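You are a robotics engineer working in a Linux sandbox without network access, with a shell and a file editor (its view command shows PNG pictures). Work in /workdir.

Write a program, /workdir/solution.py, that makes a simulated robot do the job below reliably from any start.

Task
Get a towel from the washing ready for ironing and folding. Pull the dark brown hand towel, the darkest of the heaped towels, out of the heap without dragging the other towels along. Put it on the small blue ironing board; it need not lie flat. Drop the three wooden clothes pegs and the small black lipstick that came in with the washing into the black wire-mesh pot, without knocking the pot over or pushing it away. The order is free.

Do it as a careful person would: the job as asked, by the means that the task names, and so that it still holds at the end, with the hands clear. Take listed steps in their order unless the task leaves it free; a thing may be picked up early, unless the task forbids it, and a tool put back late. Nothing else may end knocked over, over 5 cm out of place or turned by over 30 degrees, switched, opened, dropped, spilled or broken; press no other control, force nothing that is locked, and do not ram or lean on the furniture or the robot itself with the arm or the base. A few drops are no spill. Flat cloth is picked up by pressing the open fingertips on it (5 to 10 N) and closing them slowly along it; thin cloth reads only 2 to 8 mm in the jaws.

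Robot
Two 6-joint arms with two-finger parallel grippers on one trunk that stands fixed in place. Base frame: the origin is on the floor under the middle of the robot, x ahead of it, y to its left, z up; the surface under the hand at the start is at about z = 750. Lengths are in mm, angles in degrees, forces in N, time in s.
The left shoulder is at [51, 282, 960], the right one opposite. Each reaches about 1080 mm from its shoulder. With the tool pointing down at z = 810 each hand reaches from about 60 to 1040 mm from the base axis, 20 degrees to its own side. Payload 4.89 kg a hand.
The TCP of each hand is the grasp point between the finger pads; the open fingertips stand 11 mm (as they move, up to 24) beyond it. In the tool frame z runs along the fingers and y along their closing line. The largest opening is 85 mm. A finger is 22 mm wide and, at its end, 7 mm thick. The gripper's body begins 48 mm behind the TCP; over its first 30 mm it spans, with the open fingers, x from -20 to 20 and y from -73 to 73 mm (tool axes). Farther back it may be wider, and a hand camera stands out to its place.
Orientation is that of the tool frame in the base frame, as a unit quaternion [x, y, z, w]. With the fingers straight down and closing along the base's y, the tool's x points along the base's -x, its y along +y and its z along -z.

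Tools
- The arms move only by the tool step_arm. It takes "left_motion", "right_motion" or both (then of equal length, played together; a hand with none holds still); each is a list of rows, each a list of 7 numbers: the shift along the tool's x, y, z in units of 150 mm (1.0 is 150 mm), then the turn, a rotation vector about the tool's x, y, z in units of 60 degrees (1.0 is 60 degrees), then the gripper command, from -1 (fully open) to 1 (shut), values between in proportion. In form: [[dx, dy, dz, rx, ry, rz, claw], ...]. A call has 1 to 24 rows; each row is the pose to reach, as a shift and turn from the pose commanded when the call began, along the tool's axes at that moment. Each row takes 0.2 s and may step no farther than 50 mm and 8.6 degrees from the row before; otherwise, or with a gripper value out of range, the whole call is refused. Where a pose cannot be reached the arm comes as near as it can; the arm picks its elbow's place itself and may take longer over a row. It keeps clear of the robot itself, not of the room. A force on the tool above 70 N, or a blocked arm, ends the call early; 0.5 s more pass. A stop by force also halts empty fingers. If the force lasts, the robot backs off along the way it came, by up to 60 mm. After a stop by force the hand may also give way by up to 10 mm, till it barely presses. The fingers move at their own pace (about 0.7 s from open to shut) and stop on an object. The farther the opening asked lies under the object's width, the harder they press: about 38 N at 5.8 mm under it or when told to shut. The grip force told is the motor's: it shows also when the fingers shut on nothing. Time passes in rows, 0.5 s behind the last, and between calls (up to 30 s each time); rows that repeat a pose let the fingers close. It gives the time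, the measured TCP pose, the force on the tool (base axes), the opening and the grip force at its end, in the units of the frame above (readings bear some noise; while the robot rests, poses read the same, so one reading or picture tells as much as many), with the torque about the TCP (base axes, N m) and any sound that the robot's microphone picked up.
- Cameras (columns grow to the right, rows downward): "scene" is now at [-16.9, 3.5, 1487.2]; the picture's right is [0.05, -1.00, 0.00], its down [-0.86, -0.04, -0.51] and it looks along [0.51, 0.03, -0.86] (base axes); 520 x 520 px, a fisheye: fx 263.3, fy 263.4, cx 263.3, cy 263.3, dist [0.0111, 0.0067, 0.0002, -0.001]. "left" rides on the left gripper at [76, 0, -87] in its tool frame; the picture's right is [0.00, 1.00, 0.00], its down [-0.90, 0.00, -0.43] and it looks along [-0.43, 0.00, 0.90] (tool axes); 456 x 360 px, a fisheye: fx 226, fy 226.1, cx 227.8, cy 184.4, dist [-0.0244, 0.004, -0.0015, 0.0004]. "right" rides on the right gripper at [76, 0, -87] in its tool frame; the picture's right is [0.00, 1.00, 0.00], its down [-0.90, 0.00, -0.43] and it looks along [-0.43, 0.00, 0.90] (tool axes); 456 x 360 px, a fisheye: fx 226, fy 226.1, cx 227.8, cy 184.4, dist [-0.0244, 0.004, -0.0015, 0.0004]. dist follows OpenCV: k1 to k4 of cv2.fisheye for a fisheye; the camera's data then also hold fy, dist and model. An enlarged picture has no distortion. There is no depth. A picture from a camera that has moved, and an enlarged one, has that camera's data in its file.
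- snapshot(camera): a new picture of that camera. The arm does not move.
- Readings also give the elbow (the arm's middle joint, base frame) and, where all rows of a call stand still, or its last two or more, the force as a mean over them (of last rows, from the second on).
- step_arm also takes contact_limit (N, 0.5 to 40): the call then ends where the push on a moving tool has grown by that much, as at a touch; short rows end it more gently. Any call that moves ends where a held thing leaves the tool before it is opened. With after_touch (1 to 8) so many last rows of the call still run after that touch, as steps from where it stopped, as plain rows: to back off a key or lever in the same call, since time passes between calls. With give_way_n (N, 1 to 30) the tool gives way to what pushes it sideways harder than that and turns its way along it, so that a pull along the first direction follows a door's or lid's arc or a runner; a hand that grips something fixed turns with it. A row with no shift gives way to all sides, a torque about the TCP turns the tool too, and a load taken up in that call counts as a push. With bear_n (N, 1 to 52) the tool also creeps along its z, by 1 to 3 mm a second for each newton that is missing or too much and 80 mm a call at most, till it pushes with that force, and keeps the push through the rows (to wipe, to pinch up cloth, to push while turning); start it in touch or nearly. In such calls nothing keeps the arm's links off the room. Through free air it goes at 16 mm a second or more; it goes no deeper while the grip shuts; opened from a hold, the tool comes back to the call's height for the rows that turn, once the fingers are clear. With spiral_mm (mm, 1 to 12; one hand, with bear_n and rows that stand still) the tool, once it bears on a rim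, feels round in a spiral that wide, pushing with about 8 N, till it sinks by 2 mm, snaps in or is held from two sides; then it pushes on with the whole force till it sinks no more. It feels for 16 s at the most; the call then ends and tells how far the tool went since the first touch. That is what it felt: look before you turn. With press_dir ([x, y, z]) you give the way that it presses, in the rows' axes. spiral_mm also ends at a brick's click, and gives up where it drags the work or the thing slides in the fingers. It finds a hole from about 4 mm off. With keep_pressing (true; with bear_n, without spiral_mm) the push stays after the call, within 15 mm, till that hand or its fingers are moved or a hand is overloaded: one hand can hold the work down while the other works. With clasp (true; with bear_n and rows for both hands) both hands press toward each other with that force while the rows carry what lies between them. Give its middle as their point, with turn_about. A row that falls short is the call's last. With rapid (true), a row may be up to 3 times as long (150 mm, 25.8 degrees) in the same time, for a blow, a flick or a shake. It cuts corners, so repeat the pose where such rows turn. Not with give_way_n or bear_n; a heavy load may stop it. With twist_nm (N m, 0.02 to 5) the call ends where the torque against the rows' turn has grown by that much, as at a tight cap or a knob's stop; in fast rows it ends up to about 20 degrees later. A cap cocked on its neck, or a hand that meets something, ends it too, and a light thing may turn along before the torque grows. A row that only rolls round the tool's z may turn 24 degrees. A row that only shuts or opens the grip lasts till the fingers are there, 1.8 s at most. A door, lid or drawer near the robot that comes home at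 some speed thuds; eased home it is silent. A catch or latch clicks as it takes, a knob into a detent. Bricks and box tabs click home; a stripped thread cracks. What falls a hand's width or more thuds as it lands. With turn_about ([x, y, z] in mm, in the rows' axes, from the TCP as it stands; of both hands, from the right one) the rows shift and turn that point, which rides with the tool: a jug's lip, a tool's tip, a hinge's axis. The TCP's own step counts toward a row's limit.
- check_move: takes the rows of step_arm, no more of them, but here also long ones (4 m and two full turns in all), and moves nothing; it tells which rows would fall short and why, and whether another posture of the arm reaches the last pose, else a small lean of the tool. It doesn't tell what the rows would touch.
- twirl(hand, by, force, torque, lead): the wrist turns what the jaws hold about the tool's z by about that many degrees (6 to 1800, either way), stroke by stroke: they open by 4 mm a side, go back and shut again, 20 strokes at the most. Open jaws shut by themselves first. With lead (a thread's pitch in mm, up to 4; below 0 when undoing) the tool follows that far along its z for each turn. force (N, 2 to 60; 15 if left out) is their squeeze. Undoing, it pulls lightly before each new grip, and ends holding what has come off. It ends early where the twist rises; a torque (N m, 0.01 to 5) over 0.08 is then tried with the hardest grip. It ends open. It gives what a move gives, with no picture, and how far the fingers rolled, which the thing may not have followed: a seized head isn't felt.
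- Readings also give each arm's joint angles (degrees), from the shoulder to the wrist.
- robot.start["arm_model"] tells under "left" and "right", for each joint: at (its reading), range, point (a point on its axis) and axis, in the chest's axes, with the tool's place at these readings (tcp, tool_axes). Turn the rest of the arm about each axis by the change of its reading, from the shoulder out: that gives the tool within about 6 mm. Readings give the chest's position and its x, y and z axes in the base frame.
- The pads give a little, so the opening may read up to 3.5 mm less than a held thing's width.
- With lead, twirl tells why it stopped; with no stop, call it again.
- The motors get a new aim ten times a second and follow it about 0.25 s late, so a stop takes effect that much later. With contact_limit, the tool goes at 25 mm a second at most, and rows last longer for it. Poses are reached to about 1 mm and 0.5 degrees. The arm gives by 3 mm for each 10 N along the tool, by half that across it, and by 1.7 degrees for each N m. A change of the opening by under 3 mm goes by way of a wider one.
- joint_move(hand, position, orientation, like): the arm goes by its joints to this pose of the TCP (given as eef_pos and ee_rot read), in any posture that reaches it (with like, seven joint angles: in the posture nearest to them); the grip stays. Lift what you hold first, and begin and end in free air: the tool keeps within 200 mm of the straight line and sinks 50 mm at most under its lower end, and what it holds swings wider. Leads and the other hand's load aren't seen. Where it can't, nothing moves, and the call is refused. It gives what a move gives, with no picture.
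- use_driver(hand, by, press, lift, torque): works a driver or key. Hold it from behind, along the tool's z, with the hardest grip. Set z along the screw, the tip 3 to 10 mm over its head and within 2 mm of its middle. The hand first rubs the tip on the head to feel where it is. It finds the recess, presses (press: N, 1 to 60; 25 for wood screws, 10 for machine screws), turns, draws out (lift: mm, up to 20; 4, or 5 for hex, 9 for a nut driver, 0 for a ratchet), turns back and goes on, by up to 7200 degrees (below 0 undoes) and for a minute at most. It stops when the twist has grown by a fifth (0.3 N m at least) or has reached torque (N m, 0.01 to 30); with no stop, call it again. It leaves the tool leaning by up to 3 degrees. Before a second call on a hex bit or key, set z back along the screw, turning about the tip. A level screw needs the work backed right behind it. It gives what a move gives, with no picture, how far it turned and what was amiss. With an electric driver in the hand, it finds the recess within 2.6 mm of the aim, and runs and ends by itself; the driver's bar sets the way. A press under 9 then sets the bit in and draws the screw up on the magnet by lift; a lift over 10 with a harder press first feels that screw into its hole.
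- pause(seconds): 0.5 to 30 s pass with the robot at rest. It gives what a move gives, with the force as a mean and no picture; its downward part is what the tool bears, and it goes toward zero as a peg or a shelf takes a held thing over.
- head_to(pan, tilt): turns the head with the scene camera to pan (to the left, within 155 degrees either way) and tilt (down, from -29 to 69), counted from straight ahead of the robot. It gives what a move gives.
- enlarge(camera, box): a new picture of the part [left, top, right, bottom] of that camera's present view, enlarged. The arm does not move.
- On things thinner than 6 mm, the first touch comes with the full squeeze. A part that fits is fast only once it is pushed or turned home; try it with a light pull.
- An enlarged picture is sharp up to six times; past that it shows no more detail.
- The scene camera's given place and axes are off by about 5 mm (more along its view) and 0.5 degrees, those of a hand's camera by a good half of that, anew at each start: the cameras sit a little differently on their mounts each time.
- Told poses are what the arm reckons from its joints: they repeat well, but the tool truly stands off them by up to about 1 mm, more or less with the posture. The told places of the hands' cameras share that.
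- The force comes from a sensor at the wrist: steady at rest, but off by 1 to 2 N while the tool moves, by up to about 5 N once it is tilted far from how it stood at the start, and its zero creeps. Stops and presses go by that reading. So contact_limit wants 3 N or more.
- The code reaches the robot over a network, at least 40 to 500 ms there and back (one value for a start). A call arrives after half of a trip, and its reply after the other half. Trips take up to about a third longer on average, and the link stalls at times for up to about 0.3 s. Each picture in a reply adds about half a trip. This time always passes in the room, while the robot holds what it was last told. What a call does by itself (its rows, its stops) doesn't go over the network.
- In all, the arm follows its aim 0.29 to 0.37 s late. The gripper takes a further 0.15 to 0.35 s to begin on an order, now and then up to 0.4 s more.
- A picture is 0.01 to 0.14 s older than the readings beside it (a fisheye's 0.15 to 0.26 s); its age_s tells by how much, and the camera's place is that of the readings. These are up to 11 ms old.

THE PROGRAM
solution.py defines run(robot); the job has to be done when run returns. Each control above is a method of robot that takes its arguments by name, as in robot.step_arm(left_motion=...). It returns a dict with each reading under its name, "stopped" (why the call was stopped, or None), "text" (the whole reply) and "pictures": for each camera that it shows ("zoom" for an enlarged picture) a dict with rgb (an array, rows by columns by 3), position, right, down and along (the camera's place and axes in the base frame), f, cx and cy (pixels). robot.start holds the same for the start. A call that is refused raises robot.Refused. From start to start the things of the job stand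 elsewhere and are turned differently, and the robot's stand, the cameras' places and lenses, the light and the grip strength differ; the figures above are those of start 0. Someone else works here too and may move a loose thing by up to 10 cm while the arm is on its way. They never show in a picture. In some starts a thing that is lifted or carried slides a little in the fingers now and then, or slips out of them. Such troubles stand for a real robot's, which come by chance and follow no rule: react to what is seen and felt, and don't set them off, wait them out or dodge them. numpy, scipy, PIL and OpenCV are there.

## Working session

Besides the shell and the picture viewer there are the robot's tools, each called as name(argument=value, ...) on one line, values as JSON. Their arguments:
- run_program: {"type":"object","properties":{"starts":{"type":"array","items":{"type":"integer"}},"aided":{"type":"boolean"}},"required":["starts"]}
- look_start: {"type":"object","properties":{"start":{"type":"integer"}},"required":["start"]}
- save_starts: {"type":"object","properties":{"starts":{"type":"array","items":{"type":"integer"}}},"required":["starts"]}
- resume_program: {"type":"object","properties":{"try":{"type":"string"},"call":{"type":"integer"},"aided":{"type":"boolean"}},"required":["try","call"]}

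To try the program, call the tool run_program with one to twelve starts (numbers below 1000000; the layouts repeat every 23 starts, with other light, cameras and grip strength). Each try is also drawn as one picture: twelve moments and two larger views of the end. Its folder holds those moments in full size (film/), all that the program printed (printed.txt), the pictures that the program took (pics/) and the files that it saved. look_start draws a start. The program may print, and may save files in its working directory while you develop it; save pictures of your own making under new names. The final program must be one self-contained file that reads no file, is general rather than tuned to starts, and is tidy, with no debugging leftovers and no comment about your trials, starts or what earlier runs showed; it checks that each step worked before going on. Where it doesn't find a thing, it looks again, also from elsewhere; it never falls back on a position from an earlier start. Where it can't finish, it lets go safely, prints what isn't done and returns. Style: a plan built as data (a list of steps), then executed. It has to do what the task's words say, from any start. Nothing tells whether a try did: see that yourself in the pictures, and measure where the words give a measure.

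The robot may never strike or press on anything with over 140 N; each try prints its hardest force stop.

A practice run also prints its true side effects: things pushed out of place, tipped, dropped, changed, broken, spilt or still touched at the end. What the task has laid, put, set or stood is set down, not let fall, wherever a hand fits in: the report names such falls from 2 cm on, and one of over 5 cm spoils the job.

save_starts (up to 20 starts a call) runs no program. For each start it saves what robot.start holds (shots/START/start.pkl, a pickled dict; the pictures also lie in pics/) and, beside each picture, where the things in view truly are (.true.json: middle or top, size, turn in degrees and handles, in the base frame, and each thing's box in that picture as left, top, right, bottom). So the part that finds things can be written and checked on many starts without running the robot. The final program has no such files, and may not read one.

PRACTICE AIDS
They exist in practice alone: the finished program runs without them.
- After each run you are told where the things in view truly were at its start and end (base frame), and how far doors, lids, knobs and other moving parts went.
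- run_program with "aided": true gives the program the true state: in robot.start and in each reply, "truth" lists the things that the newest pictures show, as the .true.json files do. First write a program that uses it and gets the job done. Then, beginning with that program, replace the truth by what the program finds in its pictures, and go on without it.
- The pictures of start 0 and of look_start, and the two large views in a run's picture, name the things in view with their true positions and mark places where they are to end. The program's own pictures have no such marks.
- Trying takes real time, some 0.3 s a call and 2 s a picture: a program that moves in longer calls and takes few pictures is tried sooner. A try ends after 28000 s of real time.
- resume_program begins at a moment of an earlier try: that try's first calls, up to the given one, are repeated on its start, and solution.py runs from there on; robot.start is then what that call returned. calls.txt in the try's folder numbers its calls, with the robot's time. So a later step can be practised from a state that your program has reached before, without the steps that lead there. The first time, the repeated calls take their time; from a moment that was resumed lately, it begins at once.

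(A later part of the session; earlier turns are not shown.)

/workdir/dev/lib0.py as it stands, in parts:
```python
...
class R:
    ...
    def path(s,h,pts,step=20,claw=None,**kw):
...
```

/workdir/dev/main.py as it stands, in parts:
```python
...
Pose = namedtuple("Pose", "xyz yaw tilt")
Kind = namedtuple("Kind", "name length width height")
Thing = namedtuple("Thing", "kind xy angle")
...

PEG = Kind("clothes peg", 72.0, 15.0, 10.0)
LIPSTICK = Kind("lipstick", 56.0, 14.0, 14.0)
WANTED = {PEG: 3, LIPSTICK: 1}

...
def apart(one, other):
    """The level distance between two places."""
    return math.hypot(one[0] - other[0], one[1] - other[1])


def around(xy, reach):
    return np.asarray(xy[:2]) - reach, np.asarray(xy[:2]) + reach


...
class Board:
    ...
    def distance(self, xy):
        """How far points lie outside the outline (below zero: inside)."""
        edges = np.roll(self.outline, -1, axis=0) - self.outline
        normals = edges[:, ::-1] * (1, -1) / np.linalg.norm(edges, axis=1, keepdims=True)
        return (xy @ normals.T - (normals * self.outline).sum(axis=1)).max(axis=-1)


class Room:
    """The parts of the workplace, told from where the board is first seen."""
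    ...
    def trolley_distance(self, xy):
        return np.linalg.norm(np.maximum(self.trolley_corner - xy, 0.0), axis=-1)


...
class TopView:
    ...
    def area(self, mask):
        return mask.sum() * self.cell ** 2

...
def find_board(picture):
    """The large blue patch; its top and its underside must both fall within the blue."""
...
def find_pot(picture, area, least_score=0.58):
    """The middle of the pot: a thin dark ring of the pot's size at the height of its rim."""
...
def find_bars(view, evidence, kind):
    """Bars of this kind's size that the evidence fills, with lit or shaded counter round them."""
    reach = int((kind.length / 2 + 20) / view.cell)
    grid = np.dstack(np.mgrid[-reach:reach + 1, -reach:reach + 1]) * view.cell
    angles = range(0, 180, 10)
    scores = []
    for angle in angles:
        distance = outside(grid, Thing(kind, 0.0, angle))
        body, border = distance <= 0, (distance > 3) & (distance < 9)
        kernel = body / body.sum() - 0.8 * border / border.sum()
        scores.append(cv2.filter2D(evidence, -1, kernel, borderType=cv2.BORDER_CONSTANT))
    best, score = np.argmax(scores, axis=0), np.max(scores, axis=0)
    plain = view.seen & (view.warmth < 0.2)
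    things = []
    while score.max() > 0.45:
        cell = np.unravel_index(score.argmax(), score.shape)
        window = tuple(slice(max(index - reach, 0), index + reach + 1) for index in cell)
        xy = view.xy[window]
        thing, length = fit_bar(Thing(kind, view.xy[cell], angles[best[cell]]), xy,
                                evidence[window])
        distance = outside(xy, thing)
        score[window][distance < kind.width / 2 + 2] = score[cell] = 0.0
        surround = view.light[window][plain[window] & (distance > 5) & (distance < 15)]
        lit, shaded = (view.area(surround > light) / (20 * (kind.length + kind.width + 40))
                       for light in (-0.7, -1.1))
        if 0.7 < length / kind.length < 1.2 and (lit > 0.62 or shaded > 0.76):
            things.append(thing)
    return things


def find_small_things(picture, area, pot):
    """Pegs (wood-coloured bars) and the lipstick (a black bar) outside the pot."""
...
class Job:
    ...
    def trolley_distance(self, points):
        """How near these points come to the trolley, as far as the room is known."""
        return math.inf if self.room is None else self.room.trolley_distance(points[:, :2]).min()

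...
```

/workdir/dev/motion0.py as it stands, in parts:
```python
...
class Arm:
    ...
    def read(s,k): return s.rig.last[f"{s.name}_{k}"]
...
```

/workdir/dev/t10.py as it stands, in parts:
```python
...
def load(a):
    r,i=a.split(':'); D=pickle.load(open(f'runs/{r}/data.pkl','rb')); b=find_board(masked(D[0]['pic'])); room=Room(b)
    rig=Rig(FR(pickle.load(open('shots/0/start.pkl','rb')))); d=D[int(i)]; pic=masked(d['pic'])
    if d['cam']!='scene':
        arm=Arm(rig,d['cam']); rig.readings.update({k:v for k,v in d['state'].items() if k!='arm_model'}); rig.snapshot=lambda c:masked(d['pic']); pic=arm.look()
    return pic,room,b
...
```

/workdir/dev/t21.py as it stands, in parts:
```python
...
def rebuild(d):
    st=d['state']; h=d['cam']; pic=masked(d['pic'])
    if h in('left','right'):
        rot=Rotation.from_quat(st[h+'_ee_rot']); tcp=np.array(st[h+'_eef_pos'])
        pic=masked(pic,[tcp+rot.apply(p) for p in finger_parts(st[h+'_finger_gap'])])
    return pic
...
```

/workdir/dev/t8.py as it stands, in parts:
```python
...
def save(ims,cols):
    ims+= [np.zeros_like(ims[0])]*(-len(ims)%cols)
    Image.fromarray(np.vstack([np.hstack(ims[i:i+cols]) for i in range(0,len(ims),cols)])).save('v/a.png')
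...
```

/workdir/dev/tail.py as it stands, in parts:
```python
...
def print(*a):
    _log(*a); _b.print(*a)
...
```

```bash
cd /workdir; cat dev/tail.py; echo ------; cat dev/t21.py; echo ------; cat dev/patch_cramp.py; ls runs | tail -20
```

```text
# ---- development logging
import pickle as _pickle, time as _time, builtins as _b
def _log(*a):
    with open('log.txt', 'a') as f: _b.print(*a, file=f)
class _Proxy:
    def __init__(s, robot):
        s.r = robot; s.start = robot.start; s.Refused = robot.Refused; s.data = []; s.last = dict(robot.start); s.n = 0
    def __getattr__(s, name):
        f = getattr(s.r, name)
        def call(**kw):
            t0 = _time.time()
            try: rep = f(**kw)
            except s.Refused as e:
                print('REFUSED', name, round(_time.time() - t0), 's', e); raise
            dt = round(_time.time() - t0); s.last.update(rep); s.n += 1
            if name in ('snapshot', 'enlarge'):
                pic = list(rep['pictures'].values())[0]
                s.data.append(dict(tag=f"{kw['camera']}{'Z' if name=='enlarge' else ''}", n=s.n, cam=kw['camera'], pic=dict(pic), truth=rep.get('truth'),
                                   state={k: v for k, v in s.last.items() if k not in ('pictures', 'truth', 'text')}))
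                _log(f'#{s.n} pic{len(s.data)-1} {s.data[-1]["tag"]}', [(t['name'][:10], np.round(t['centre']).astype(int).tolist()) for t in (rep.get('truth') or []) if 'towel' in t['name']] if kw['camera']!='left' and name=='snapshot' else '')
            elif name == 'step_arm':
                h = 'left' if 'left_motion' in kw else 'right'; l = s.last
                _log(f'#{s.n}', h[0], f'{dt}s', 't', l['time_s'], l[h+'_eef_pos'], 'F', l[h+'_ft_force'], 'gap', l[h+'_finger_gap'], 'J', np.round(l[h+'_joint angles']).astype(int).tolist(), (l['stopped'] or '')[:60])
            return rep
        return call
def _logged(f, show):
    def g(*a, **k):
        r = f(*a, **k); _log('   ', f.__name__, show(r)); return r
    g.__name__ = f.__name__
    return g
find_pot = _logged(find_pot, lambda r: None if r is None else r.round().tolist())
find_small_things = _logged(find_small_things, lambda r: [(t.kind.name[:3], t.xy.round().tolist(), round(t.angle)) for t in r])
find_board = _logged(find_board, lambda b: b and (b.low.tolist(), b.high.tolist(), round(b.area)))
find_towels = _logged(find_towels, lambda t: t and (t.view.xy[t.dark].mean(0).round().tolist(), int(t.dark.sum()*4), int(t.loose.sum()*4)))
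choose_pinch = _logged(choose_pinch, lambda r: r)
Job.plan_grasp = _logged(Job.plan_grasp, lambda g: (round(float(g.cost), 2), g.arm.name, g.pose.xyz.round(1).tolist(), round(g.pose.yaw), g.pose.tilt, g.grip.opening, g.grip.skew))
Job.open_place = _logged(Job.open_place, lambda r: np.round(r).tolist())
def print(*a):
    _log(*a); _b.print(*a)
_run = run
def run(robot):
    p = _Proxy(robot); t0 = _time.time()
    try: _run(p)
    finally:
        _pickle.dump(s_data := p.data, open('data.pkl', 'wb'))
        print('calls', p.n, 'sim', p.last['time_s'], 'real', round(_time.time()-t0))
------
import sys, pickle; sys.path.insert(0,'dev')
from main import *
import main as M
from PIL import Image
def rebuild(d):
    st=d['state']; h=d['cam']; pic=masked(d['pic'])
    if h in('left','right'):
        rot=Rotation.from_quat(st[h+'_ee_rot']); tcp=np.array(st[h+'_eef_pos'])
        pic=masked(pic,[tcp+rot.apply(p) for p in finger_parts(st[h+'_finger_gap'])])
    return pic
def dbg(pic,xy,kind=LIPSTICK):
    view=TopView(pic,TABLE_Z+6,around(xy,190),1.5,blur=0.8)
    shade=cv2.morphologyEx(view.light,cv2.MORPH_BLACKHAT,view.disc(45))
    black=ramp(shade,0.45,0.85)*(view.warmth<0.35)
    c=slice(127-50,127+50)
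    a=np.clip(np.exp(view.light[c,c])*200,0,255); b=black[c,c]*255
    return np.kron(np.vstack([a[::-1,::-1],b[::-1,::-1]]),np.ones((3,3))).astype('uint8')
if __name__=='__main__':
    D=pickle.load(open(sys.argv[1],'rb')); xy=np.array(eval(sys.argv[2]),float)
    ims=[]
    for i in map(int,sys.argv[3:]):
        pic=rebuild(D[i]); ims.append(dbg(pic,xy))
        print(i,[(t.kind.name[:3],t.xy.round().tolist(),round(t.angle)) for t in find_small_things(pic,around(xy,190),None)])
    Image.fromarray(np.hstack(ims)).save('v/t21.png')
------


# ---- development: leave a thing beside the board or the pot, again and again, and get it back
import random as _random
class _Left(Exception): pass
def run(robot):
    p = _Proxy(robot); t0 = _time.time(); job = Job(p)
    seed = int(abs(np.array(robot.start['pictures']['scene']['position'])).sum() * 10)
    rng = _random.Random(seed); kind = PEG if seed % 3 == 0 else LIPSTICK
    def truth():
        return [(np.round(t['centre']).astype(int).tolist(), t.get('yaw')) for t in (p.last.get('truth') or [])
                if t['name'] in ('black lipstick', 'clothes peg') and (t['name'] == 'clothes peg') == (kind == PEG) and t['centre'][2] < 760]
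    def misplace(grasp):
        arm = grasp.arm
        for _ in range(200):
            if rng.random() < 0.6:
                d = rng.uniform(12, 34); y = rng.uniform(job.board.low[1] + 40, job.board.high[1] - 30)
                xs = np.arange(job.board.low[0] - 60, job.board.low[0] + 150); pts = np.stack([xs, xs * 0 + y], 1)
                xy = pts[np.argmax(job.board.distance(pts) < d)]
                n = max(range(0, 360, 5), key=lambda a: job.board.distance(xy + 10 * heading(a))); z = BOARD_TOP + 18; what = 'board'
                if apart(xy, job.pot) < 150: continue
            else:
                d = rng.uniform(14, 32); n = rng.uniform(0, 360); xy = job.pot + (POT_RADIUS + d) * heading(n); z = POT_TOP + 27; what = 'pot'
                if job.board.distance(xy) < 40: continue
            b = arm.bearing(xy); yaw = (n + rng.choice((90, -90)) + rng.uniform(-25, 25) - b + 180) % 360 - 180 + b
            pose = Pose(np.append(xy, z), yaw, 0.0)
            if arm.can_lift(pose) and all(apart(xy, t.xy) > 80 for t in others if t.kind != kind): break
        arm.travel(at_height(pose, TRAVEL_Z)); arm.lower(pose, stride=10); arm.release(26.0); p.pause(seconds=1.0)
        _log('PLACED', what, round(d), xy.round(), round(yaw))
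        raise _Left
    try:
        plan = make_plan(job); execute(plan[:4] if kind == PEG else plan[:2], job.recover); others = list(job.things)
        real_drop = job.drop_in_pot
        for cycle in range(CYCLES + 1):
            job.drop_in_pot = misplace if cycle < CYCLES else real_drop
            job.tried.clear(); job.mirages.clear(); story = []
            job.rig.snapshot('scene'); tr = truth()
            where = [(c[:2], round(y), 'board %d pot %d' % (job.board.distance(np.array(c[:2], float)), apart(c, job.pot) - POT_RADIUS)) for c, y in tr]
            for attempt in range(5):
                try:
                    job.stow(kind); story.append('in pot' if job.dropped[kind] == WANTED[kind] else 'set clear')
                    if story[-1] == 'in pot': break
                except Setback as e:
                    story.append(str(e)[:34]); _log('Setback', e); job.recover()
                except _Left:
                    story.append('picked'); job.survey(); break
            if cycle or len(story) > 1: print(kind.name[:3], where, story)
            if story[-1] != 'picked': break
    finally:
        _pickle.dump(p.data, open('data.pkl', 'wb'))
        print('calls', p.n, 'real', round(_time.time() - t0))
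CYCLES = 4
015_start216
015_start217
015_start218
015_start219
015_start220
015_start221
015_start222
016_start217
017_start217
018_start217
019_start217
020_start217
021_start1
021_start10
021_start12
021_start15
021_start18
021_start2
021_start4
021_start7
```

```bash
cd /workdir; for s in 4 18 7; do echo "=== $s"; ls runs/021_start$s; grep -n -i -E "setback|not where|cramp|left at|placed|Not done|done" runs/021_start$s/printed.txt | head -40; done
```

```text
=== 4
calls.txt
data.pkl
film
film.png
log.txt
pics
printed.txt
solution.py
1:clo [([715, 238], -127, 'board 10 pot 271')] ['it is not where it was seen', 'it is not where it was seen', 'it is not where it was seen', 'it is not where it was seen', 'it is not where it was seen']
=== 18
calls.txt
data.pkl
film
film.png
log.txt
pics
printed.txt
solution.py
2:clo [([667, 94], 91, 'board 8 pot 316')] ['it is not where it was seen', 'the fingers did not come down on t', 'the fingers did not come down on t', 'it is not where it was seen', 'it is not where it was seen']
=== 7
calls.txt
data.pkl
film
film.png
log.txt
pics
printed.txt
solution.py
4:lip [([718, 339], 11, 'board 100 pot 16')] ['it is not where it was seen', 'it is not where it was seen', 'it is not where it was seen', 'it is not where it was seen', 'it is not where it was seen']
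```

```bash
cd /workdir; for s in 4 18 7; do echo "=== $s"; n=$(grep -n PLACED runs/021_start$s/log.txt | tail -1 | cut -d: -f1); tail -n +$n runs/021_start$s/log.txt | grep -v -E '^#[0-9]+ [lr] ' | cut -c1-200 | head -70; done
```

```text
=== 4
PLACED board 18 [722. 264.] 72
#72 pic21 scene [('dark brown', [838, -451, 763]), ('slate grey', [716, -523, 816])]
    find_board ([677.5, -185.0], [980.0, 300.0], 130462)
    find_towels ([809.0, -377.0], 30284, 25812)
#73 pic22 sceneZ 
    find_pot [458.0, 415.0]
    find_small_things [('clo', [724.0, 240.0], 51), ('lip', [593.0, 334.0], 84), ('lip', [674.0, 534.0], 42)]
#74 pic23 scene [('dark brown', [838, -451, 763]), ('slate grey', [716, -523, 816])]
#76 pic24 left 
    find_small_things [('lip', [579.0, 336.0], 85)]
#78 pic25 left 
    find_small_things [('lip', [580.0, 337.0], 84), ('lip', [665.0, 546.0], 53)]
#80 pic26 left 
    find_small_things [('clo', [712.0, 240.0], 60), ('lip', [582.0, 342.0], 84)]
    plan_grasp (3.17, 'left', [707.4, 242.3, 763.0], -30, -12, 85.0, 90)
#82 pic27 left 
    find_pot None
    find_small_things [('clo', [710.0, 242.0], 53)]
    plan_grasp (2.95, 'left', [706.4, 244.4, 763.0], -37, -12, 85.0, 90)
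#84 pic28 left 
    find_pot None
    find_small_things []
Setback it is not where it was seen
#86 pic29 scene [('dark brown', [838, -451, 763]), ('slate grey', [716, -523, 816])]
    find_board ([675.0, -187.5], [977.5, 300.0], 130412)
    find_towels ([809.0, -378.0], 31104, 26964)
#87 pic30 sceneZ 
    find_pot [458.0, 415.0]
    find_small_things [('clo', [723.0, 240.0], 51), ('lip', [593.0, 335.0], 84), ('lip', [674.0, 534.0], 42)]
#89 pic31 left 
    find_small_things [('lip', [579.0, 336.0], 85)]
#91 pic32 left 
    find_small_things [('lip', [580.0, 337.0], 84), ('lip', [666.0, 545.0], 56), ('lip', [658.0, 552.0], 50)]
#93 pic33 left 
    find_small_things [('clo', [712.0, 241.0], 61), ('lip', [581.0, 341.0], 84)]
    plan_grasp (4.67, 'left', [707.8, 243.7, 763.0], -29, -12, 85.0, 90)
#95 pic34 left 
    find_pot None
    find_small_things [('clo', [710.0, 242.0], 52)]
    plan_grasp (4.46, 'left', [706.5, 244.7, 763.0], -38, -12, 85.0, 90)
#97 pic35 left 
    find_pot None
    find_small_things []
Setback it is not where it was seen
#99 pic36 scene [('dark brown', [838, -451, 763]), ('slate grey', [716, -523, 816])]
    find_board ([677.5, -187.5], [980.0, 300.0], 131319)
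    find_towels ([830.0, -391.0], 34316, 27308)
#100 pic37 sceneZ 
    find_pot [458.0, 415.0]
    find_small_things [('clo', [724.0, 240.0], 52), ('lip', [593.0, 335.0], 84), ('lip', [674.0, 534.0], 42)]
#102 pic38 left 
    find_small_things [('lip', [579.0, 336.0], 86)]
#104 pic39 left 
    find_small_things [('lip', [580.0, 337.0], 84), ('lip', [665.0, 546.0], 57)]
#106 pic40 left 
    find_small_things [('clo', [712.0, 239.0], 60), ('lip', [581.0, 341.0], 84)]
    plan_grasp (6.27, 'left', [707.7, 241.7, 763.0], -30, -12, 85.0, 90)
#108 pic41 left 
    find_pot None
    find_small_things [('clo', [710.0, 242.0], 52)]
    plan_grasp (5.86, 'left', [706.6, 244.8, 763.0], -38, -12, 85.0, 90)
#110 pic42 left 
    find_pot None
    find_small_things []
Setback it is not where it was seen
#112 pic43 scene [('dark brown', [838, -451, 763]), ('slate grey', [716, -523, 816])]
    find_board ([675.0, -187.5], [982.5, 300.0], 131678)
    find_towels ([803.0, -377.0], 30560, 26552)
#113 pic44 sceneZ 
    find_pot [458.0, 415.0]
=== 18
PLACED board 24 [652.  84.] -80
#109 pic30 scene [('dark brown', [838, -401, 763]), ('face towel', [411, -802, 789])]
    find_board ([672.5, -132.5], [972.5, 355.0], 130456)
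    find_towels ([793.0, -321.0], 29640, 24616)
#110 pic31 sceneZ 
    find_pot [684.0, 451.0]
    find_small_things [('clo', [668.0, 99.0], 89), ('lip', [543.0, 419.0], -4), ('lip', [671.0, 595.0], 49)]
clo [([647, 88], 109, 'board 26 pot 323')] ['set clear', 'picked']
#111 pic32 scene [('dark brown', [838, -401, 763]), ('face towel', [411, -802, 789])]
    plan_grasp (6.39, 'left', [663.2, 98.8, 763.0], -1, -12, 85.0, 90)
#113 pic33 left 
    find_pot None
    find_small_things [('clo', [665.0, 93.0], -89)]
    plan_grasp (6.12, 'left', [660.6, 92.9, 763.0], 1, -12, 85.0, 90)
#115 pic34 left 
    find_pot None
    find_small_things []
Setback it is not where it was seen
#117 pic35 scene [('dark brown', [838, -401, 763]), ('face towel', [411, -802, 789])]
    find_board ([670.0, -135.0], [972.5, 355.0], 131128)
    find_towels ([794.0, -321.0], 29480, 24480)
#118 pic36 sceneZ 
    find_pot [684.0, 451.0]
    find_small_things [('clo', [668.0, 99.0], 88), ('lip', [543.0, 419.0], -4), ('lip', [671.0, 595.0], 49)]
#120 pic37 left 
    find_small_things [('clo', [662.0, 92.0], -87), ('lip', [534.0, 413.0], -7)]
    plan_grasp (10.24, 'left', [657.6, 91.6, 763.0], 3, -12, 85.0, 90)
#122 pic38 left 
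    find_pot None
    find_small_things [('clo', [665.0, 94.0], -90)]
    plan_grasp (11.59, 'left', [660.7, 93.7, 763.0], 0, -12, 85.0, 90)
#124 pic39 left 
    find_pot None
    find_small_things [('clo', [665.0, 94.0], -89)]
    plan_grasp (11.59, 'left', [660.4, 93.6, 763.0], 1, -12, 85.0, 90)
    open_place [550.0, 88.0]
Setback the fingers did not come down on the counter beside it
#128 pic40 scene [('dark brown', [838, -401, 763]), ('face towel', [411, -802, 789])]
    find_board ([672.5, -135.0], [972.5, 355.0], 130759)
    find_towels ([794.0, -322.0], 30136, 24608)
#129 pic41 sceneZ 
    find_pot [684.0, 451.0]
    find_small_things [('clo', [668.0, 98.0], 88), ('lip', [543.0, 419.0], -4), ('lip', [671.0, 595.0], 49)]
#131 pic42 left 
    find_small_things [('clo', [662.0, 91.0], -87), ('lip', [535.0, 413.0], -7)]
    plan_grasp (7.74, 'left', [657.5, 90.9, 763.0], 3, -12, 85.0, 90)
#133 pic43 left 
    find_pot None
    find_small_things [('clo', [666.0, 93.0], -89)]
    plan_grasp (8.54, 'left', [660.8, 93.1, 763.0], 1, -12, 85.0, 90)
#135 pic44 left 
    find_pot None
    find_small_things [('clo', [665.0, 94.0], -89)]
    plan_grasp (8.59, 'left', [660.5, 93.5, 763.0], 1, -12, 85.0, 90)
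    open_place [552.0, 88.0]
Setback the fingers did not come down on the counter beside it
#139 pic45 scene [('dark brown', [838, -401, 763]), ('face towel', [411, -802, 789])]
    find_board ([672.5, -135.0], [972.5, 355.0], 130903)
    find_towels ([793.0, -321.0], 29196, 24056)
#140 pic46 sceneZ 
    find_pot [684.0, 451.0]
    find_small_things [('clo', [668.0, 99.0], 88), ('lip', [543.0, 419.0], -4), ('lip', [672.0, 595.0], 49)]
#142 pic47 left 
    find_small_things [('clo', [662.0, 93.0], -88), ('lip', [534.0, 414.0], -7)]
    plan_grasp (9.08, 'left', [657.3, 92.6, 763.0], 2, -12, 85.0, 90)
#144 pic48 left 
    find_pot None
    find_small_things [('clo', [666.0, 93.0], -90)]
    plan_grasp (10.54, 'left', [660.9, 93.2, 763.0], 0, -12, 85.0, 90)
#146 pic49 left 
=== 7
PLACED pot 15 [716. 340.] 11
#143 pic36 scene [('dark brown', [888, -451, 763])]
    find_board ([725.0, -182.5], [1030.0, 312.5], 135072)
    find_towels ([850.0, -374.0], 31416, 26404)
#144 pic37 sceneZ 
    find_pot [714.0, 396.0]
    find_small_things [('clo', [459.0, -128.0], -72), ('clo', [485.0, 217.0], 0), ('clo', [502.0, 189.0], 6), ('lip', [725.0, 552.0], 40)]
lip [([700, -118], -70, 'board 26 pot 473')] ['set clear', 'picked']
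#145 pic38 scene [('dark brown', [888, -451, 763])]
#147 pic39 left 
    find_small_things [('clo', [476.0, 209.0], -3), ('clo', [492.0, 181.0], 4)]
#149 pic40 left 
    find_small_things [('clo', [477.0, 208.0], -1), ('clo', [494.0, 181.0], 7), ('clo', [451.0, -124.0], -69), ('lip', [710.0, 541.0], 54)]
#151 pic41 left 
    find_small_things [('clo', [454.0, -132.0], -72), ('clo', [476.0, 209.0], 5), ('clo', [494.0, 179.0], 10)]
#153 pic42 left 
    find_small_things [('lip', [717.0, 337.0], 7)]
    plan_grasp (3.17, 'left', [717.7, 332.9, 768.8], -83, 24, 72.0, 90)
#155 pic43 left 
    find_pot [706.0, 388.0]
    find_small_things []
Setback it is not where it was seen
#157 pic44 scene [('dark brown', [888, -451, 763])]
    find_board ([725.0, -182.5], [1030.0, 312.5], 134828)
    find_towels ([848.0, -373.0], 30792, 26488)
#158 pic45 sceneZ 
    find_pot [714.0, 396.0]
    find_small_things [('clo', [459.0, -128.0], -72), ('clo', [485.0, 217.0], 0), ('clo', [502.0, 189.0], 7), ('lip', [725.0, 553.0], 39)]
#160 pic46 left 
    find_small_things [('clo', [476.0, 209.0], -3), ('clo', [492.0, 181.0], 5)]
#162 pic47 left 
    find_small_things [('clo', [477.0, 208.0], -1), ('clo', [494.0, 181.0], 6), ('clo', [452.0, -126.0], -69), ('lip', [711.0, 541.0], 54)]
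#164 pic48 left 
    find_small_things [('clo', [454.0, -132.0], -71), ('clo', [477.0, 209.0], 6), ('clo', [494.0, 179.0], 10)]
#166 pic49 left 
    find_small_things [('lip', [717.0, 337.0], 3)]
    plan_grasp (3.47, 'left', [717.2, 334.8, 764.5], 93, -24, 85.0, 90)
#168 pic50 left 
    find_pot [706.0, 382.0]
    find_small_things []
Setback it is not where it was seen
#170 pic51 scene [('dark brown', [888, -451, 763])]
    find_board ([727.5, -182.5], [1030.0, 310.0], 133953)
    find_towels ([845.0, -373.0], 31756, 27368)
#171 pic52 sceneZ 
    find_pot [714.0, 396.0]
    find_small_things [('clo', [459.0, -128.0], -73), ('clo', [485.0, 217.0], 0), ('clo', [502.0, 189.0], 6), ('lip', [725.0, 553.0], 40)]
#173 pic53 left 
    find_small_things [('clo', [476.0, 209.0], -3), ('clo', [492.0, 182.0], 5)]
#175 pic54 left 
    find_small_things [('clo', [477.0, 208.0], 0), ('clo', [494.0, 181.0], 6), ('clo', [451.0, -124.0], -70), ('lip', [711.0, 541.0], 54)]
#177 pic55 left 
    find_small_things [('clo', [454.0, -133.0], -72), ('clo', [476.0, 208.0], 5), ('clo', [494.0, 178.0], 11)]
#179 pic56 left 
    find_small_things [('lip', [717.0, 337.0], 3)]
    plan_grasp (4.5, 'left', [716.7, 332.7, 768.8], -87, 24, 72.0, 90)
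#181 pic57 left 
    find_pot [706.0, 386.0]
    find_small_things []
Setback it is not where it was seen
#183 pic58 scene [('dark brown', [888, -451, 763])]
    find_board ([725.0, -182.5], [1030.0, 312.5], 134184)
    find_towels ([878.0, -389.0], 36152, 27004)
#184 pic59 sceneZ 
    find_pot [714.0, 396.0]
    find_small_things [('clo', [459.0, -128.0], -72), ('clo', [485.0, 217.0], 0), ('clo', [502.0, 189.0], 7), ('lip', [725.0, 553.0], 40)]
#186 pic60 left 
    find_small_things [('clo', [476.0, 209.0], -2), ('clo', [492.0, 181.0], 5)]
#188 pic61 left 
    find_small_things [('clo', [476.0, 208.0], -1), ('clo', [494.0, 180.0], 6), ('clo', [451.0, -125.0], -69), ('lip', [710.0, 541.0], 54)]
```

```bash
cd /workdir; cat > dev/t25.py <<'E'
import sys, pickle; sys.path.insert(0,'dev')
from t21 import *
ims=[]
for s,idx in ((4,(27,28)),(18,(33,34)),(7,(42,43))):
    D=pickle.load(open(f'runs/021_start{s}/data.pkl','rb'))
    col=[]
    for i in idx:
        pic=rebuild(D[i]); im=pic['rgb'].copy().astype(float); im[pic['clear']==0]*=np.array([1,.6,.6]); col.append(im.astype('uint8'))
    ims.append(np.vstack(col))
Image.fromarray(np.hstack(ims)).save('v/t25.png')
E
python3 dev/t25.py
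```

```text
(no output)
```

View /workdir/v/t25.png

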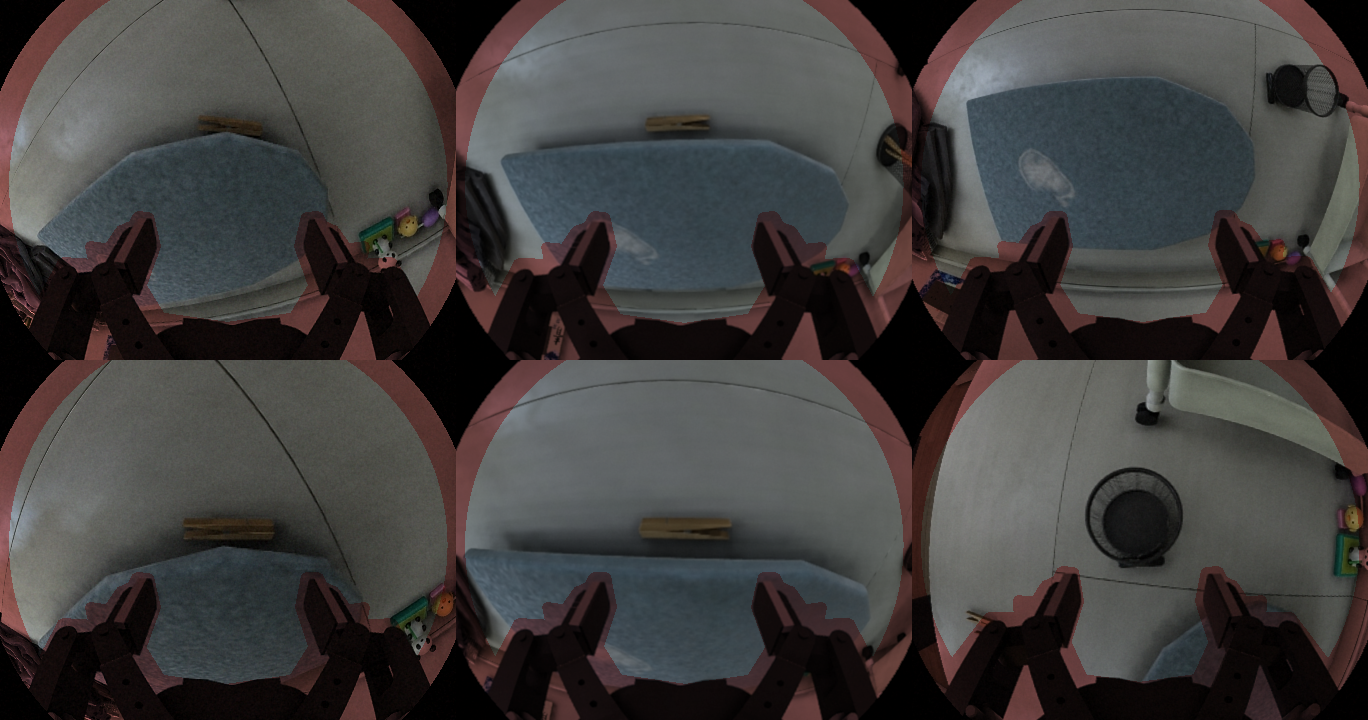

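```bash
cd /workdir; cat > dev/t26.py <<'E'
import sys, pickle; sys.path.insert(0,'dev')
from t21 import *
import main as M, inspect
src=inspect.getsource(M.find_bars).replace("        if 0.7 < length", "        print('   ',kind.name[:3],thing.xy.round(),round(length),'score',round(float(np.max(scores,axis=0)[cell]),2),[round(view.area(surround > l) / (20 * (kind.length + kind.width + 40)),2) for l in (-0.7,-1.1,-1.4,-1.8,-9)], 'seen',round(view.area(view.seen[window] & (distance > 5) & (distance < 15))/ (20 * (kind.length + kind.width + 40)),2))\n        if 0.7 < length")
exec(src, M.__dict__)
for s,idx,xy,pot in ((4,(27,28,35,42),(712,240),None),(18,(33,34,39),(665,93),None),(7,(42,43,50),(717,337),np.array([706,388.]))):
    D=pickle.load(open(f'runs/021_start{s}/data.pkl','rb'))
    for i in idx:
        print(s,i); M.find_small_things(rebuild(D[i]),around(np.array(xy,float),190),pot)
E
python3 dev/t26.py
```

```text
4 27
    clo [711. 243.] 70 score 0.84 [np.float64(0.86), np.float64(0.96), np.float64(1.0), np.float64(1.0), np.float64(1.0)] seen 1.0
4 28
    clo [710. 243.] 70 score 0.82 [np.float64(0.53), np.float64(0.67), np.float64(0.79), np.float64(0.9), np.float64(0.99)] seen 1.0
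    lip [746. 262.] 81 score 0.65 [np.float64(0.48), np.float64(0.66), np.float64(0.73), np.float64(0.74), np.float64(0.75)] seen 1.0
    lip [722. 231.] 79 score 0.54 [np.float64(0.45), np.float64(0.56), np.float64(0.58), np.float64(0.62), np.float64(0.64)] seen 0.99
4 35
    clo [710. 242.] 69 score 0.8 [np.float64(0.53), np.float64(0.67), np.float64(0.8), np.float64(0.91), np.float64(0.99)] seen 1.0
    lip [743. 258.] 81 score 0.65 [np.float64(0.48), np.float64(0.63), np.float64(0.71), np.float64(0.74), np.float64(0.74)] seen 1.0
    lip [719. 226.] 81 score 0.56 [np.float64(0.46), np.float64(0.6), np.float64(0.61), np.float64(0.63), np.float64(0.65)] seen 1.0
4 42
    clo [711. 242.] 70 score 0.87 [np.float64(0.54), np.float64(0.7), np.float64(0.82), np.float64(0.92), np.float64(1.0)] seen 1.0
    lip [744. 260.] 81 score 0.61 [np.float64(0.49), np.float64(0.65), np.float64(0.72), np.float64(0.74), np.float64(0.75)] seen 1.0
    lip [720. 228.] 80 score 0.53 [np.float64(0.47), np.float64(0.59), np.float64(0.6), np.float64(0.62), np.float64(0.64)] seen 1.0
18 33
    clo [665.  91.] 68 score 0.85 [np.float64(0.75), np.float64(0.92), np.float64(1.01), np.float64(1.01), np.float64(1.01)] seen 1.01
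    lip [679.  94.] 70 score 0.73 [np.float64(0.58), np.float64(0.68), np.float64(0.69), np.float64(0.69), np.float64(0.69)] seen 1.01
18 34
    clo [665.  92.] 69 score 0.86 [np.float64(0.57), np.float64(0.76), np.float64(0.99), np.float64(0.99), np.float64(0.99)] seen 0.99
    lip [685.  96.] 76 score 0.73 [np.float64(0.43), np.float64(0.63), np.float64(0.67), np.float64(0.67), np.float64(0.67)] seen 1.0
18 39
    clo [665.  93.] 70 score 0.85 [np.float64(0.57), np.float64(0.81), np.float64(1.0), np.float64(1.0), np.float64(1.0)] seen 1.0
    lip [685. 102.] 75 score 0.69 [np.float64(0.42), np.float64(0.59), np.float64(0.61), np.float64(0.61), np.float64(0.61)] seen 0.94
    lip [691. -43.] 81 score 0.49 [np.float64(0.87), np.float64(0.97), np.float64(0.98), np.float64(0.98), np.float64(0.98)] seen 0.98
7 42
7 43
7 50
    lip [718. 334.] 55 score 0.67 [np.float64(0.68), np.float64(0.68), np.float64(0.68), np.float64(0.68), np.float64(0.68)] seen 0.68
```

```bash
cd /workdir; cat dev/t22.py; echo -----; cat dev/t23.py; nproc; ls runs/*/data.pkl | wc -l; du -sh runs
```

```text
import sys, pickle, glob, inspect; sys.path.insert(0,'dev')
from t21 import *
from multiprocessing import Pool
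src=inspect.getsource(M.find_bars)
src=src.replace("        if 0.7 < length","        REC.append((thing,length,[view.area((view.seen&(view.light>t)&(view.warmth<0.2))[window]&(distance>5)&(distance<15))/(20*(kind.length+kind.width+40)) for t in (-0.7,-0.9,-1.1,-1.3)]))\n        if 0.7 < length")
M.REC=[]; exec(src,M.__dict__)
def one(f):
    D=pickle.load(open(f,'rb')); out=[]
    board=None; pot=None
    for i,d in enumerate(D):
        pic=rebuild(d)
        if d['tag']=='scene' and board is None:
            board=find_board(pic); room=Room(board)
        if d['tag']=='sceneZ':
            p=find_pot(pic,room.counter); pot=pot if p is None else p
        if d['tag'] in('sceneZ','left'):
            if d['tag']=='left':
                if d['state']['left_finger_gap']<20: continue
                p=find_pot(pic,around(pot,60)); pot=pot if p is None else p
            M.REC.clear(); M.find_small_things(pic,room.counter,pot)
            for t,l,sh in M.REC:
                if room.trolley_distance(t.xy)>50 and board.distance(t.xy)>-10 and t.xy[0]>room.front_x+18 and 0.7<l/t.kind.length<1.3 and sh[-1]>0.45 and (sh[0]<=0.62 or l/t.kind.length>=1.2 or board.distance(t.xy)<5):
                    out.append(f"{f[5:17]} {i} {d['tag']} {t.kind.name[:3]} {t.xy.round()} len {l/t.kind.length:.2f} bare {np.round(sh,2)} db {board.distance(t.xy):.0f} dp {apart(t.xy,pot):.0f}")
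    return out
fs=sorted(glob.glob('runs/01[02378]_*/data.pkl'))
with Pool(8) as P: R=[x for r in P.map(one,fs) for x in r]
print(len(fs),len(R)); print('\n'.join(R[-70:]))
-----
import sys, pickle; sys.path.insert(0,'dev')
from main import *
D=pickle.load(open('runs/016_start217/data.pkl','rb'))
class R: start=D[0]['state']
j=Job(R); j.board=find_board(masked(D[4]['pic'])); j.room=Room(j.board); j.pot=np.array([646.,406.])
print(j.room.trolley_corner)
th=Thing(LIPSTICK,np.array([756,305.]),6)
seen=set()
for c,p,g in sorted(grasp_options(th,[],j.pot,j.board),key=lambda o:o[0]):
    k=(round(p.yaw),p.tilt)
    if k in seen or len(seen)>14: continue
    seen.add(k); r=[]
    for arm in j.arms:
        b=arm.bearing(p.xyz); q=p._replace(yaw=(p.yaw-b+180)%360-180+b)
        for z in (q,at_height(q,TRAVEL_Z)):
            J=arm.joint_places(z); r.append(None if J is None else round(j.room.trolley_distance(J[:,:2]).min()))
    print(round(c,2),p.xyz.round(),k,g.opening,r, round(j.room.trolley_distance((p.xyz+orientation(p).apply(hand_points(85.)))[:,:2]).min()))
print(j.left.joint_places(Pose(np.array([756,305,765.]),-68,0)).round())
print(j.right.model['range'])
2
76
2.7G	runs
```

```bash
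cd /workdir; cat > dev/t27.py <<'E'
import sys, pickle, glob, inspect; sys.path.insert(0,'dev')
from t21 import *
from multiprocessing import Pool
src=inspect.getsource(M.find_bars)
src=src.replace("        if 0.7 < length","        REC.append((thing,length,[view.area(surround>t)/(20*(kind.length+kind.width+40)) for t in (-0.7,-1.1,-1.8)]))\n        if 0.7 < length")
M.REC=[]; exec(src,M.__dict__)
def one(f):
    D=pickle.load(open(f,'rb')); out=[]
    board=None; pot=None
    for i,d in enumerate(D):
        pic=rebuild(d)
        if d['tag']=='scene' and board is None:
            board=find_board(pic)
            if board is not None: room=Room(board)
        if board is None: continue
        if d['tag']=='sceneZ':
            p=find_pot(pic,room.counter); pot=pot if p is None else p
        if d['tag'] in('sceneZ','left') and pot is not None:
            if d['tag']=='left':
                if d['state']['left_finger_gap']<20: continue
                p=find_pot(pic,around(pot,60)); pot=pot if p is None else p
            M.REC.clear(); M.find_small_things(pic,room.counter,pot)
            for t,l,sh in M.REC:
                if room.trolley_distance(t.xy)>50 and board.distance(t.xy)>5 and t.xy[0]>room.front_x+18 and 0.7<l/t.kind.length<1.2:
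                    old=sh[0]>0.62 or sh[1]>0.76; new=sh[0]>0.62 or (sh[0]>0.4 and sh[2]>0.84)
                    if old!=new: out.append(f"{f[5:17]} {i} {d['tag']} old {old} {t.kind.name[:3]} {t.xy.round()} len {l/t.kind.length:.2f} bare {np.round(sh,2)} db {board.distance(t.xy):.0f} dp {apart(t.xy,pot):.0f}")
    return out
fs=sorted(glob.glob('runs/01[02378]_*/data.pkl')+glob.glob('runs/02*/data.pkl'))
with Pool(2) as P: R=[x for r in P.map(one,fs) for x in r]
print(len(fs),len(R)); print('\n'.join(R[-90:]))
E
time python3 dev/t27.py
```

```text
39 2
012_start114 7 sceneZ old False lip [ 757. -329.] len 0.95 bare [0.46 0.63 0.91] db 139 dp 714
012_start114 26 sceneZ old False lip [ 756. -332.] len 1.06 bare [0.42 0.58 0.85] db 142 dp 717
real	3m57.792s
user	7m25.320s
sys	0m14.677s
```

```bash
cd /workdir; sed -i 's/new=sh\[0\]>0.62 or (sh\[0\]>0.4 and sh\[2\]>0.84)/new=sh[0]>0.62 or sh[2 if t.kind==PEG else 1]>0.76/; s/board.distance(t.xy)>5 and/board.distance(t.xy)>-10 and/' dev/t27.py; time python3 dev/t27.py; ls runs | cut -c1-3 | sort | uniq -c; ls runs/*/data.pkl | cut -c6-8 | uniq -c
```

```text
39 6
021_start1/d 30 left old False clo [757. 195.] len 0.98 bare [0.58 0.73 0.92] db 1 dp 266
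021_start4/d 28 left old False clo [709. 243.] len 0.96 bare [0.35 0.59 0.83] db 3 dp 319
021_start4/d 35 left old False clo [707. 243.] len 0.96 bare [0.43 0.59 0.79] db 4 dp 316
021_start4/d 42 left old False clo [709. 243.] len 0.95 bare [0.34 0.61 0.84] db 2 dp 319
021_start4/d 49 left old False clo [708. 243.] len 0.95 bare [0.37 0.59 0.81] db 4 dp 318
021_start4/d 56 left old False clo [709. 243.] len 0.97 bare [0.33 0.59 0.82] db 3 dp 319
      1 003
      1 004
      3 005
      3 006
      4 007
      8 008
     12 009
      8 010
      8 011
     12 012
      8 013
     12 014
     11 015
      1 016
      1 017
      1 018
      1 019
      1 020
      8 021
      3 006
      4 007
      8 008
     12 009
      8 010
      8 011
     12 012
      8 013
      1 016
      1 017
      1 018
      1 019
      1 020
      8 021
real	4m14.250s
user	7m57.437s
sys	0m15.145s
```

```bash
cd /workdir; python3 - <<'E'
s=open('dev/main.py').read()
def rep(a,b):
    global s
    assert s.count(a)==1,a
    s=s.replace(a,b)
rep('Kind = namedtuple("Kind", "name length width height")','Kind = namedtuple("Kind", "name length width deepest_shade")')
rep('''PEG = Kind("clothes peg", 72.0, 15.0, 10.0)
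LIPSTICK = Kind("lipstick", 56.0, 14.0, 14.0)
''','''# A peg is told by its colour, and so in deeper shade (as log brightness) than the black lipstick.
PEG = Kind("clothes peg", length=72.0, width=15.0, deepest_shade=-1.8)
LIPSTICK = Kind("lipstick", length=56.0, width=14.0, deepest_shade=-1.1)
''')
rep("for light in (-0.7, -1.1))","for light in (-0.7, kind.deepest_shade))")
open('dev/main.py','w').write(s)
E
grep -n "\.height" dev/main.py; awk 'length>100' dev/main.py; python3 -m pyflakes dev/main.py 2>&1 | head; python3 -c "import sys; sys.path.insert(0,'dev'); import main"; cp dev/main.py solution.py; cp dev/main.py dev/main_022.py
```

```text
python3.13: No module named pyflakes
```

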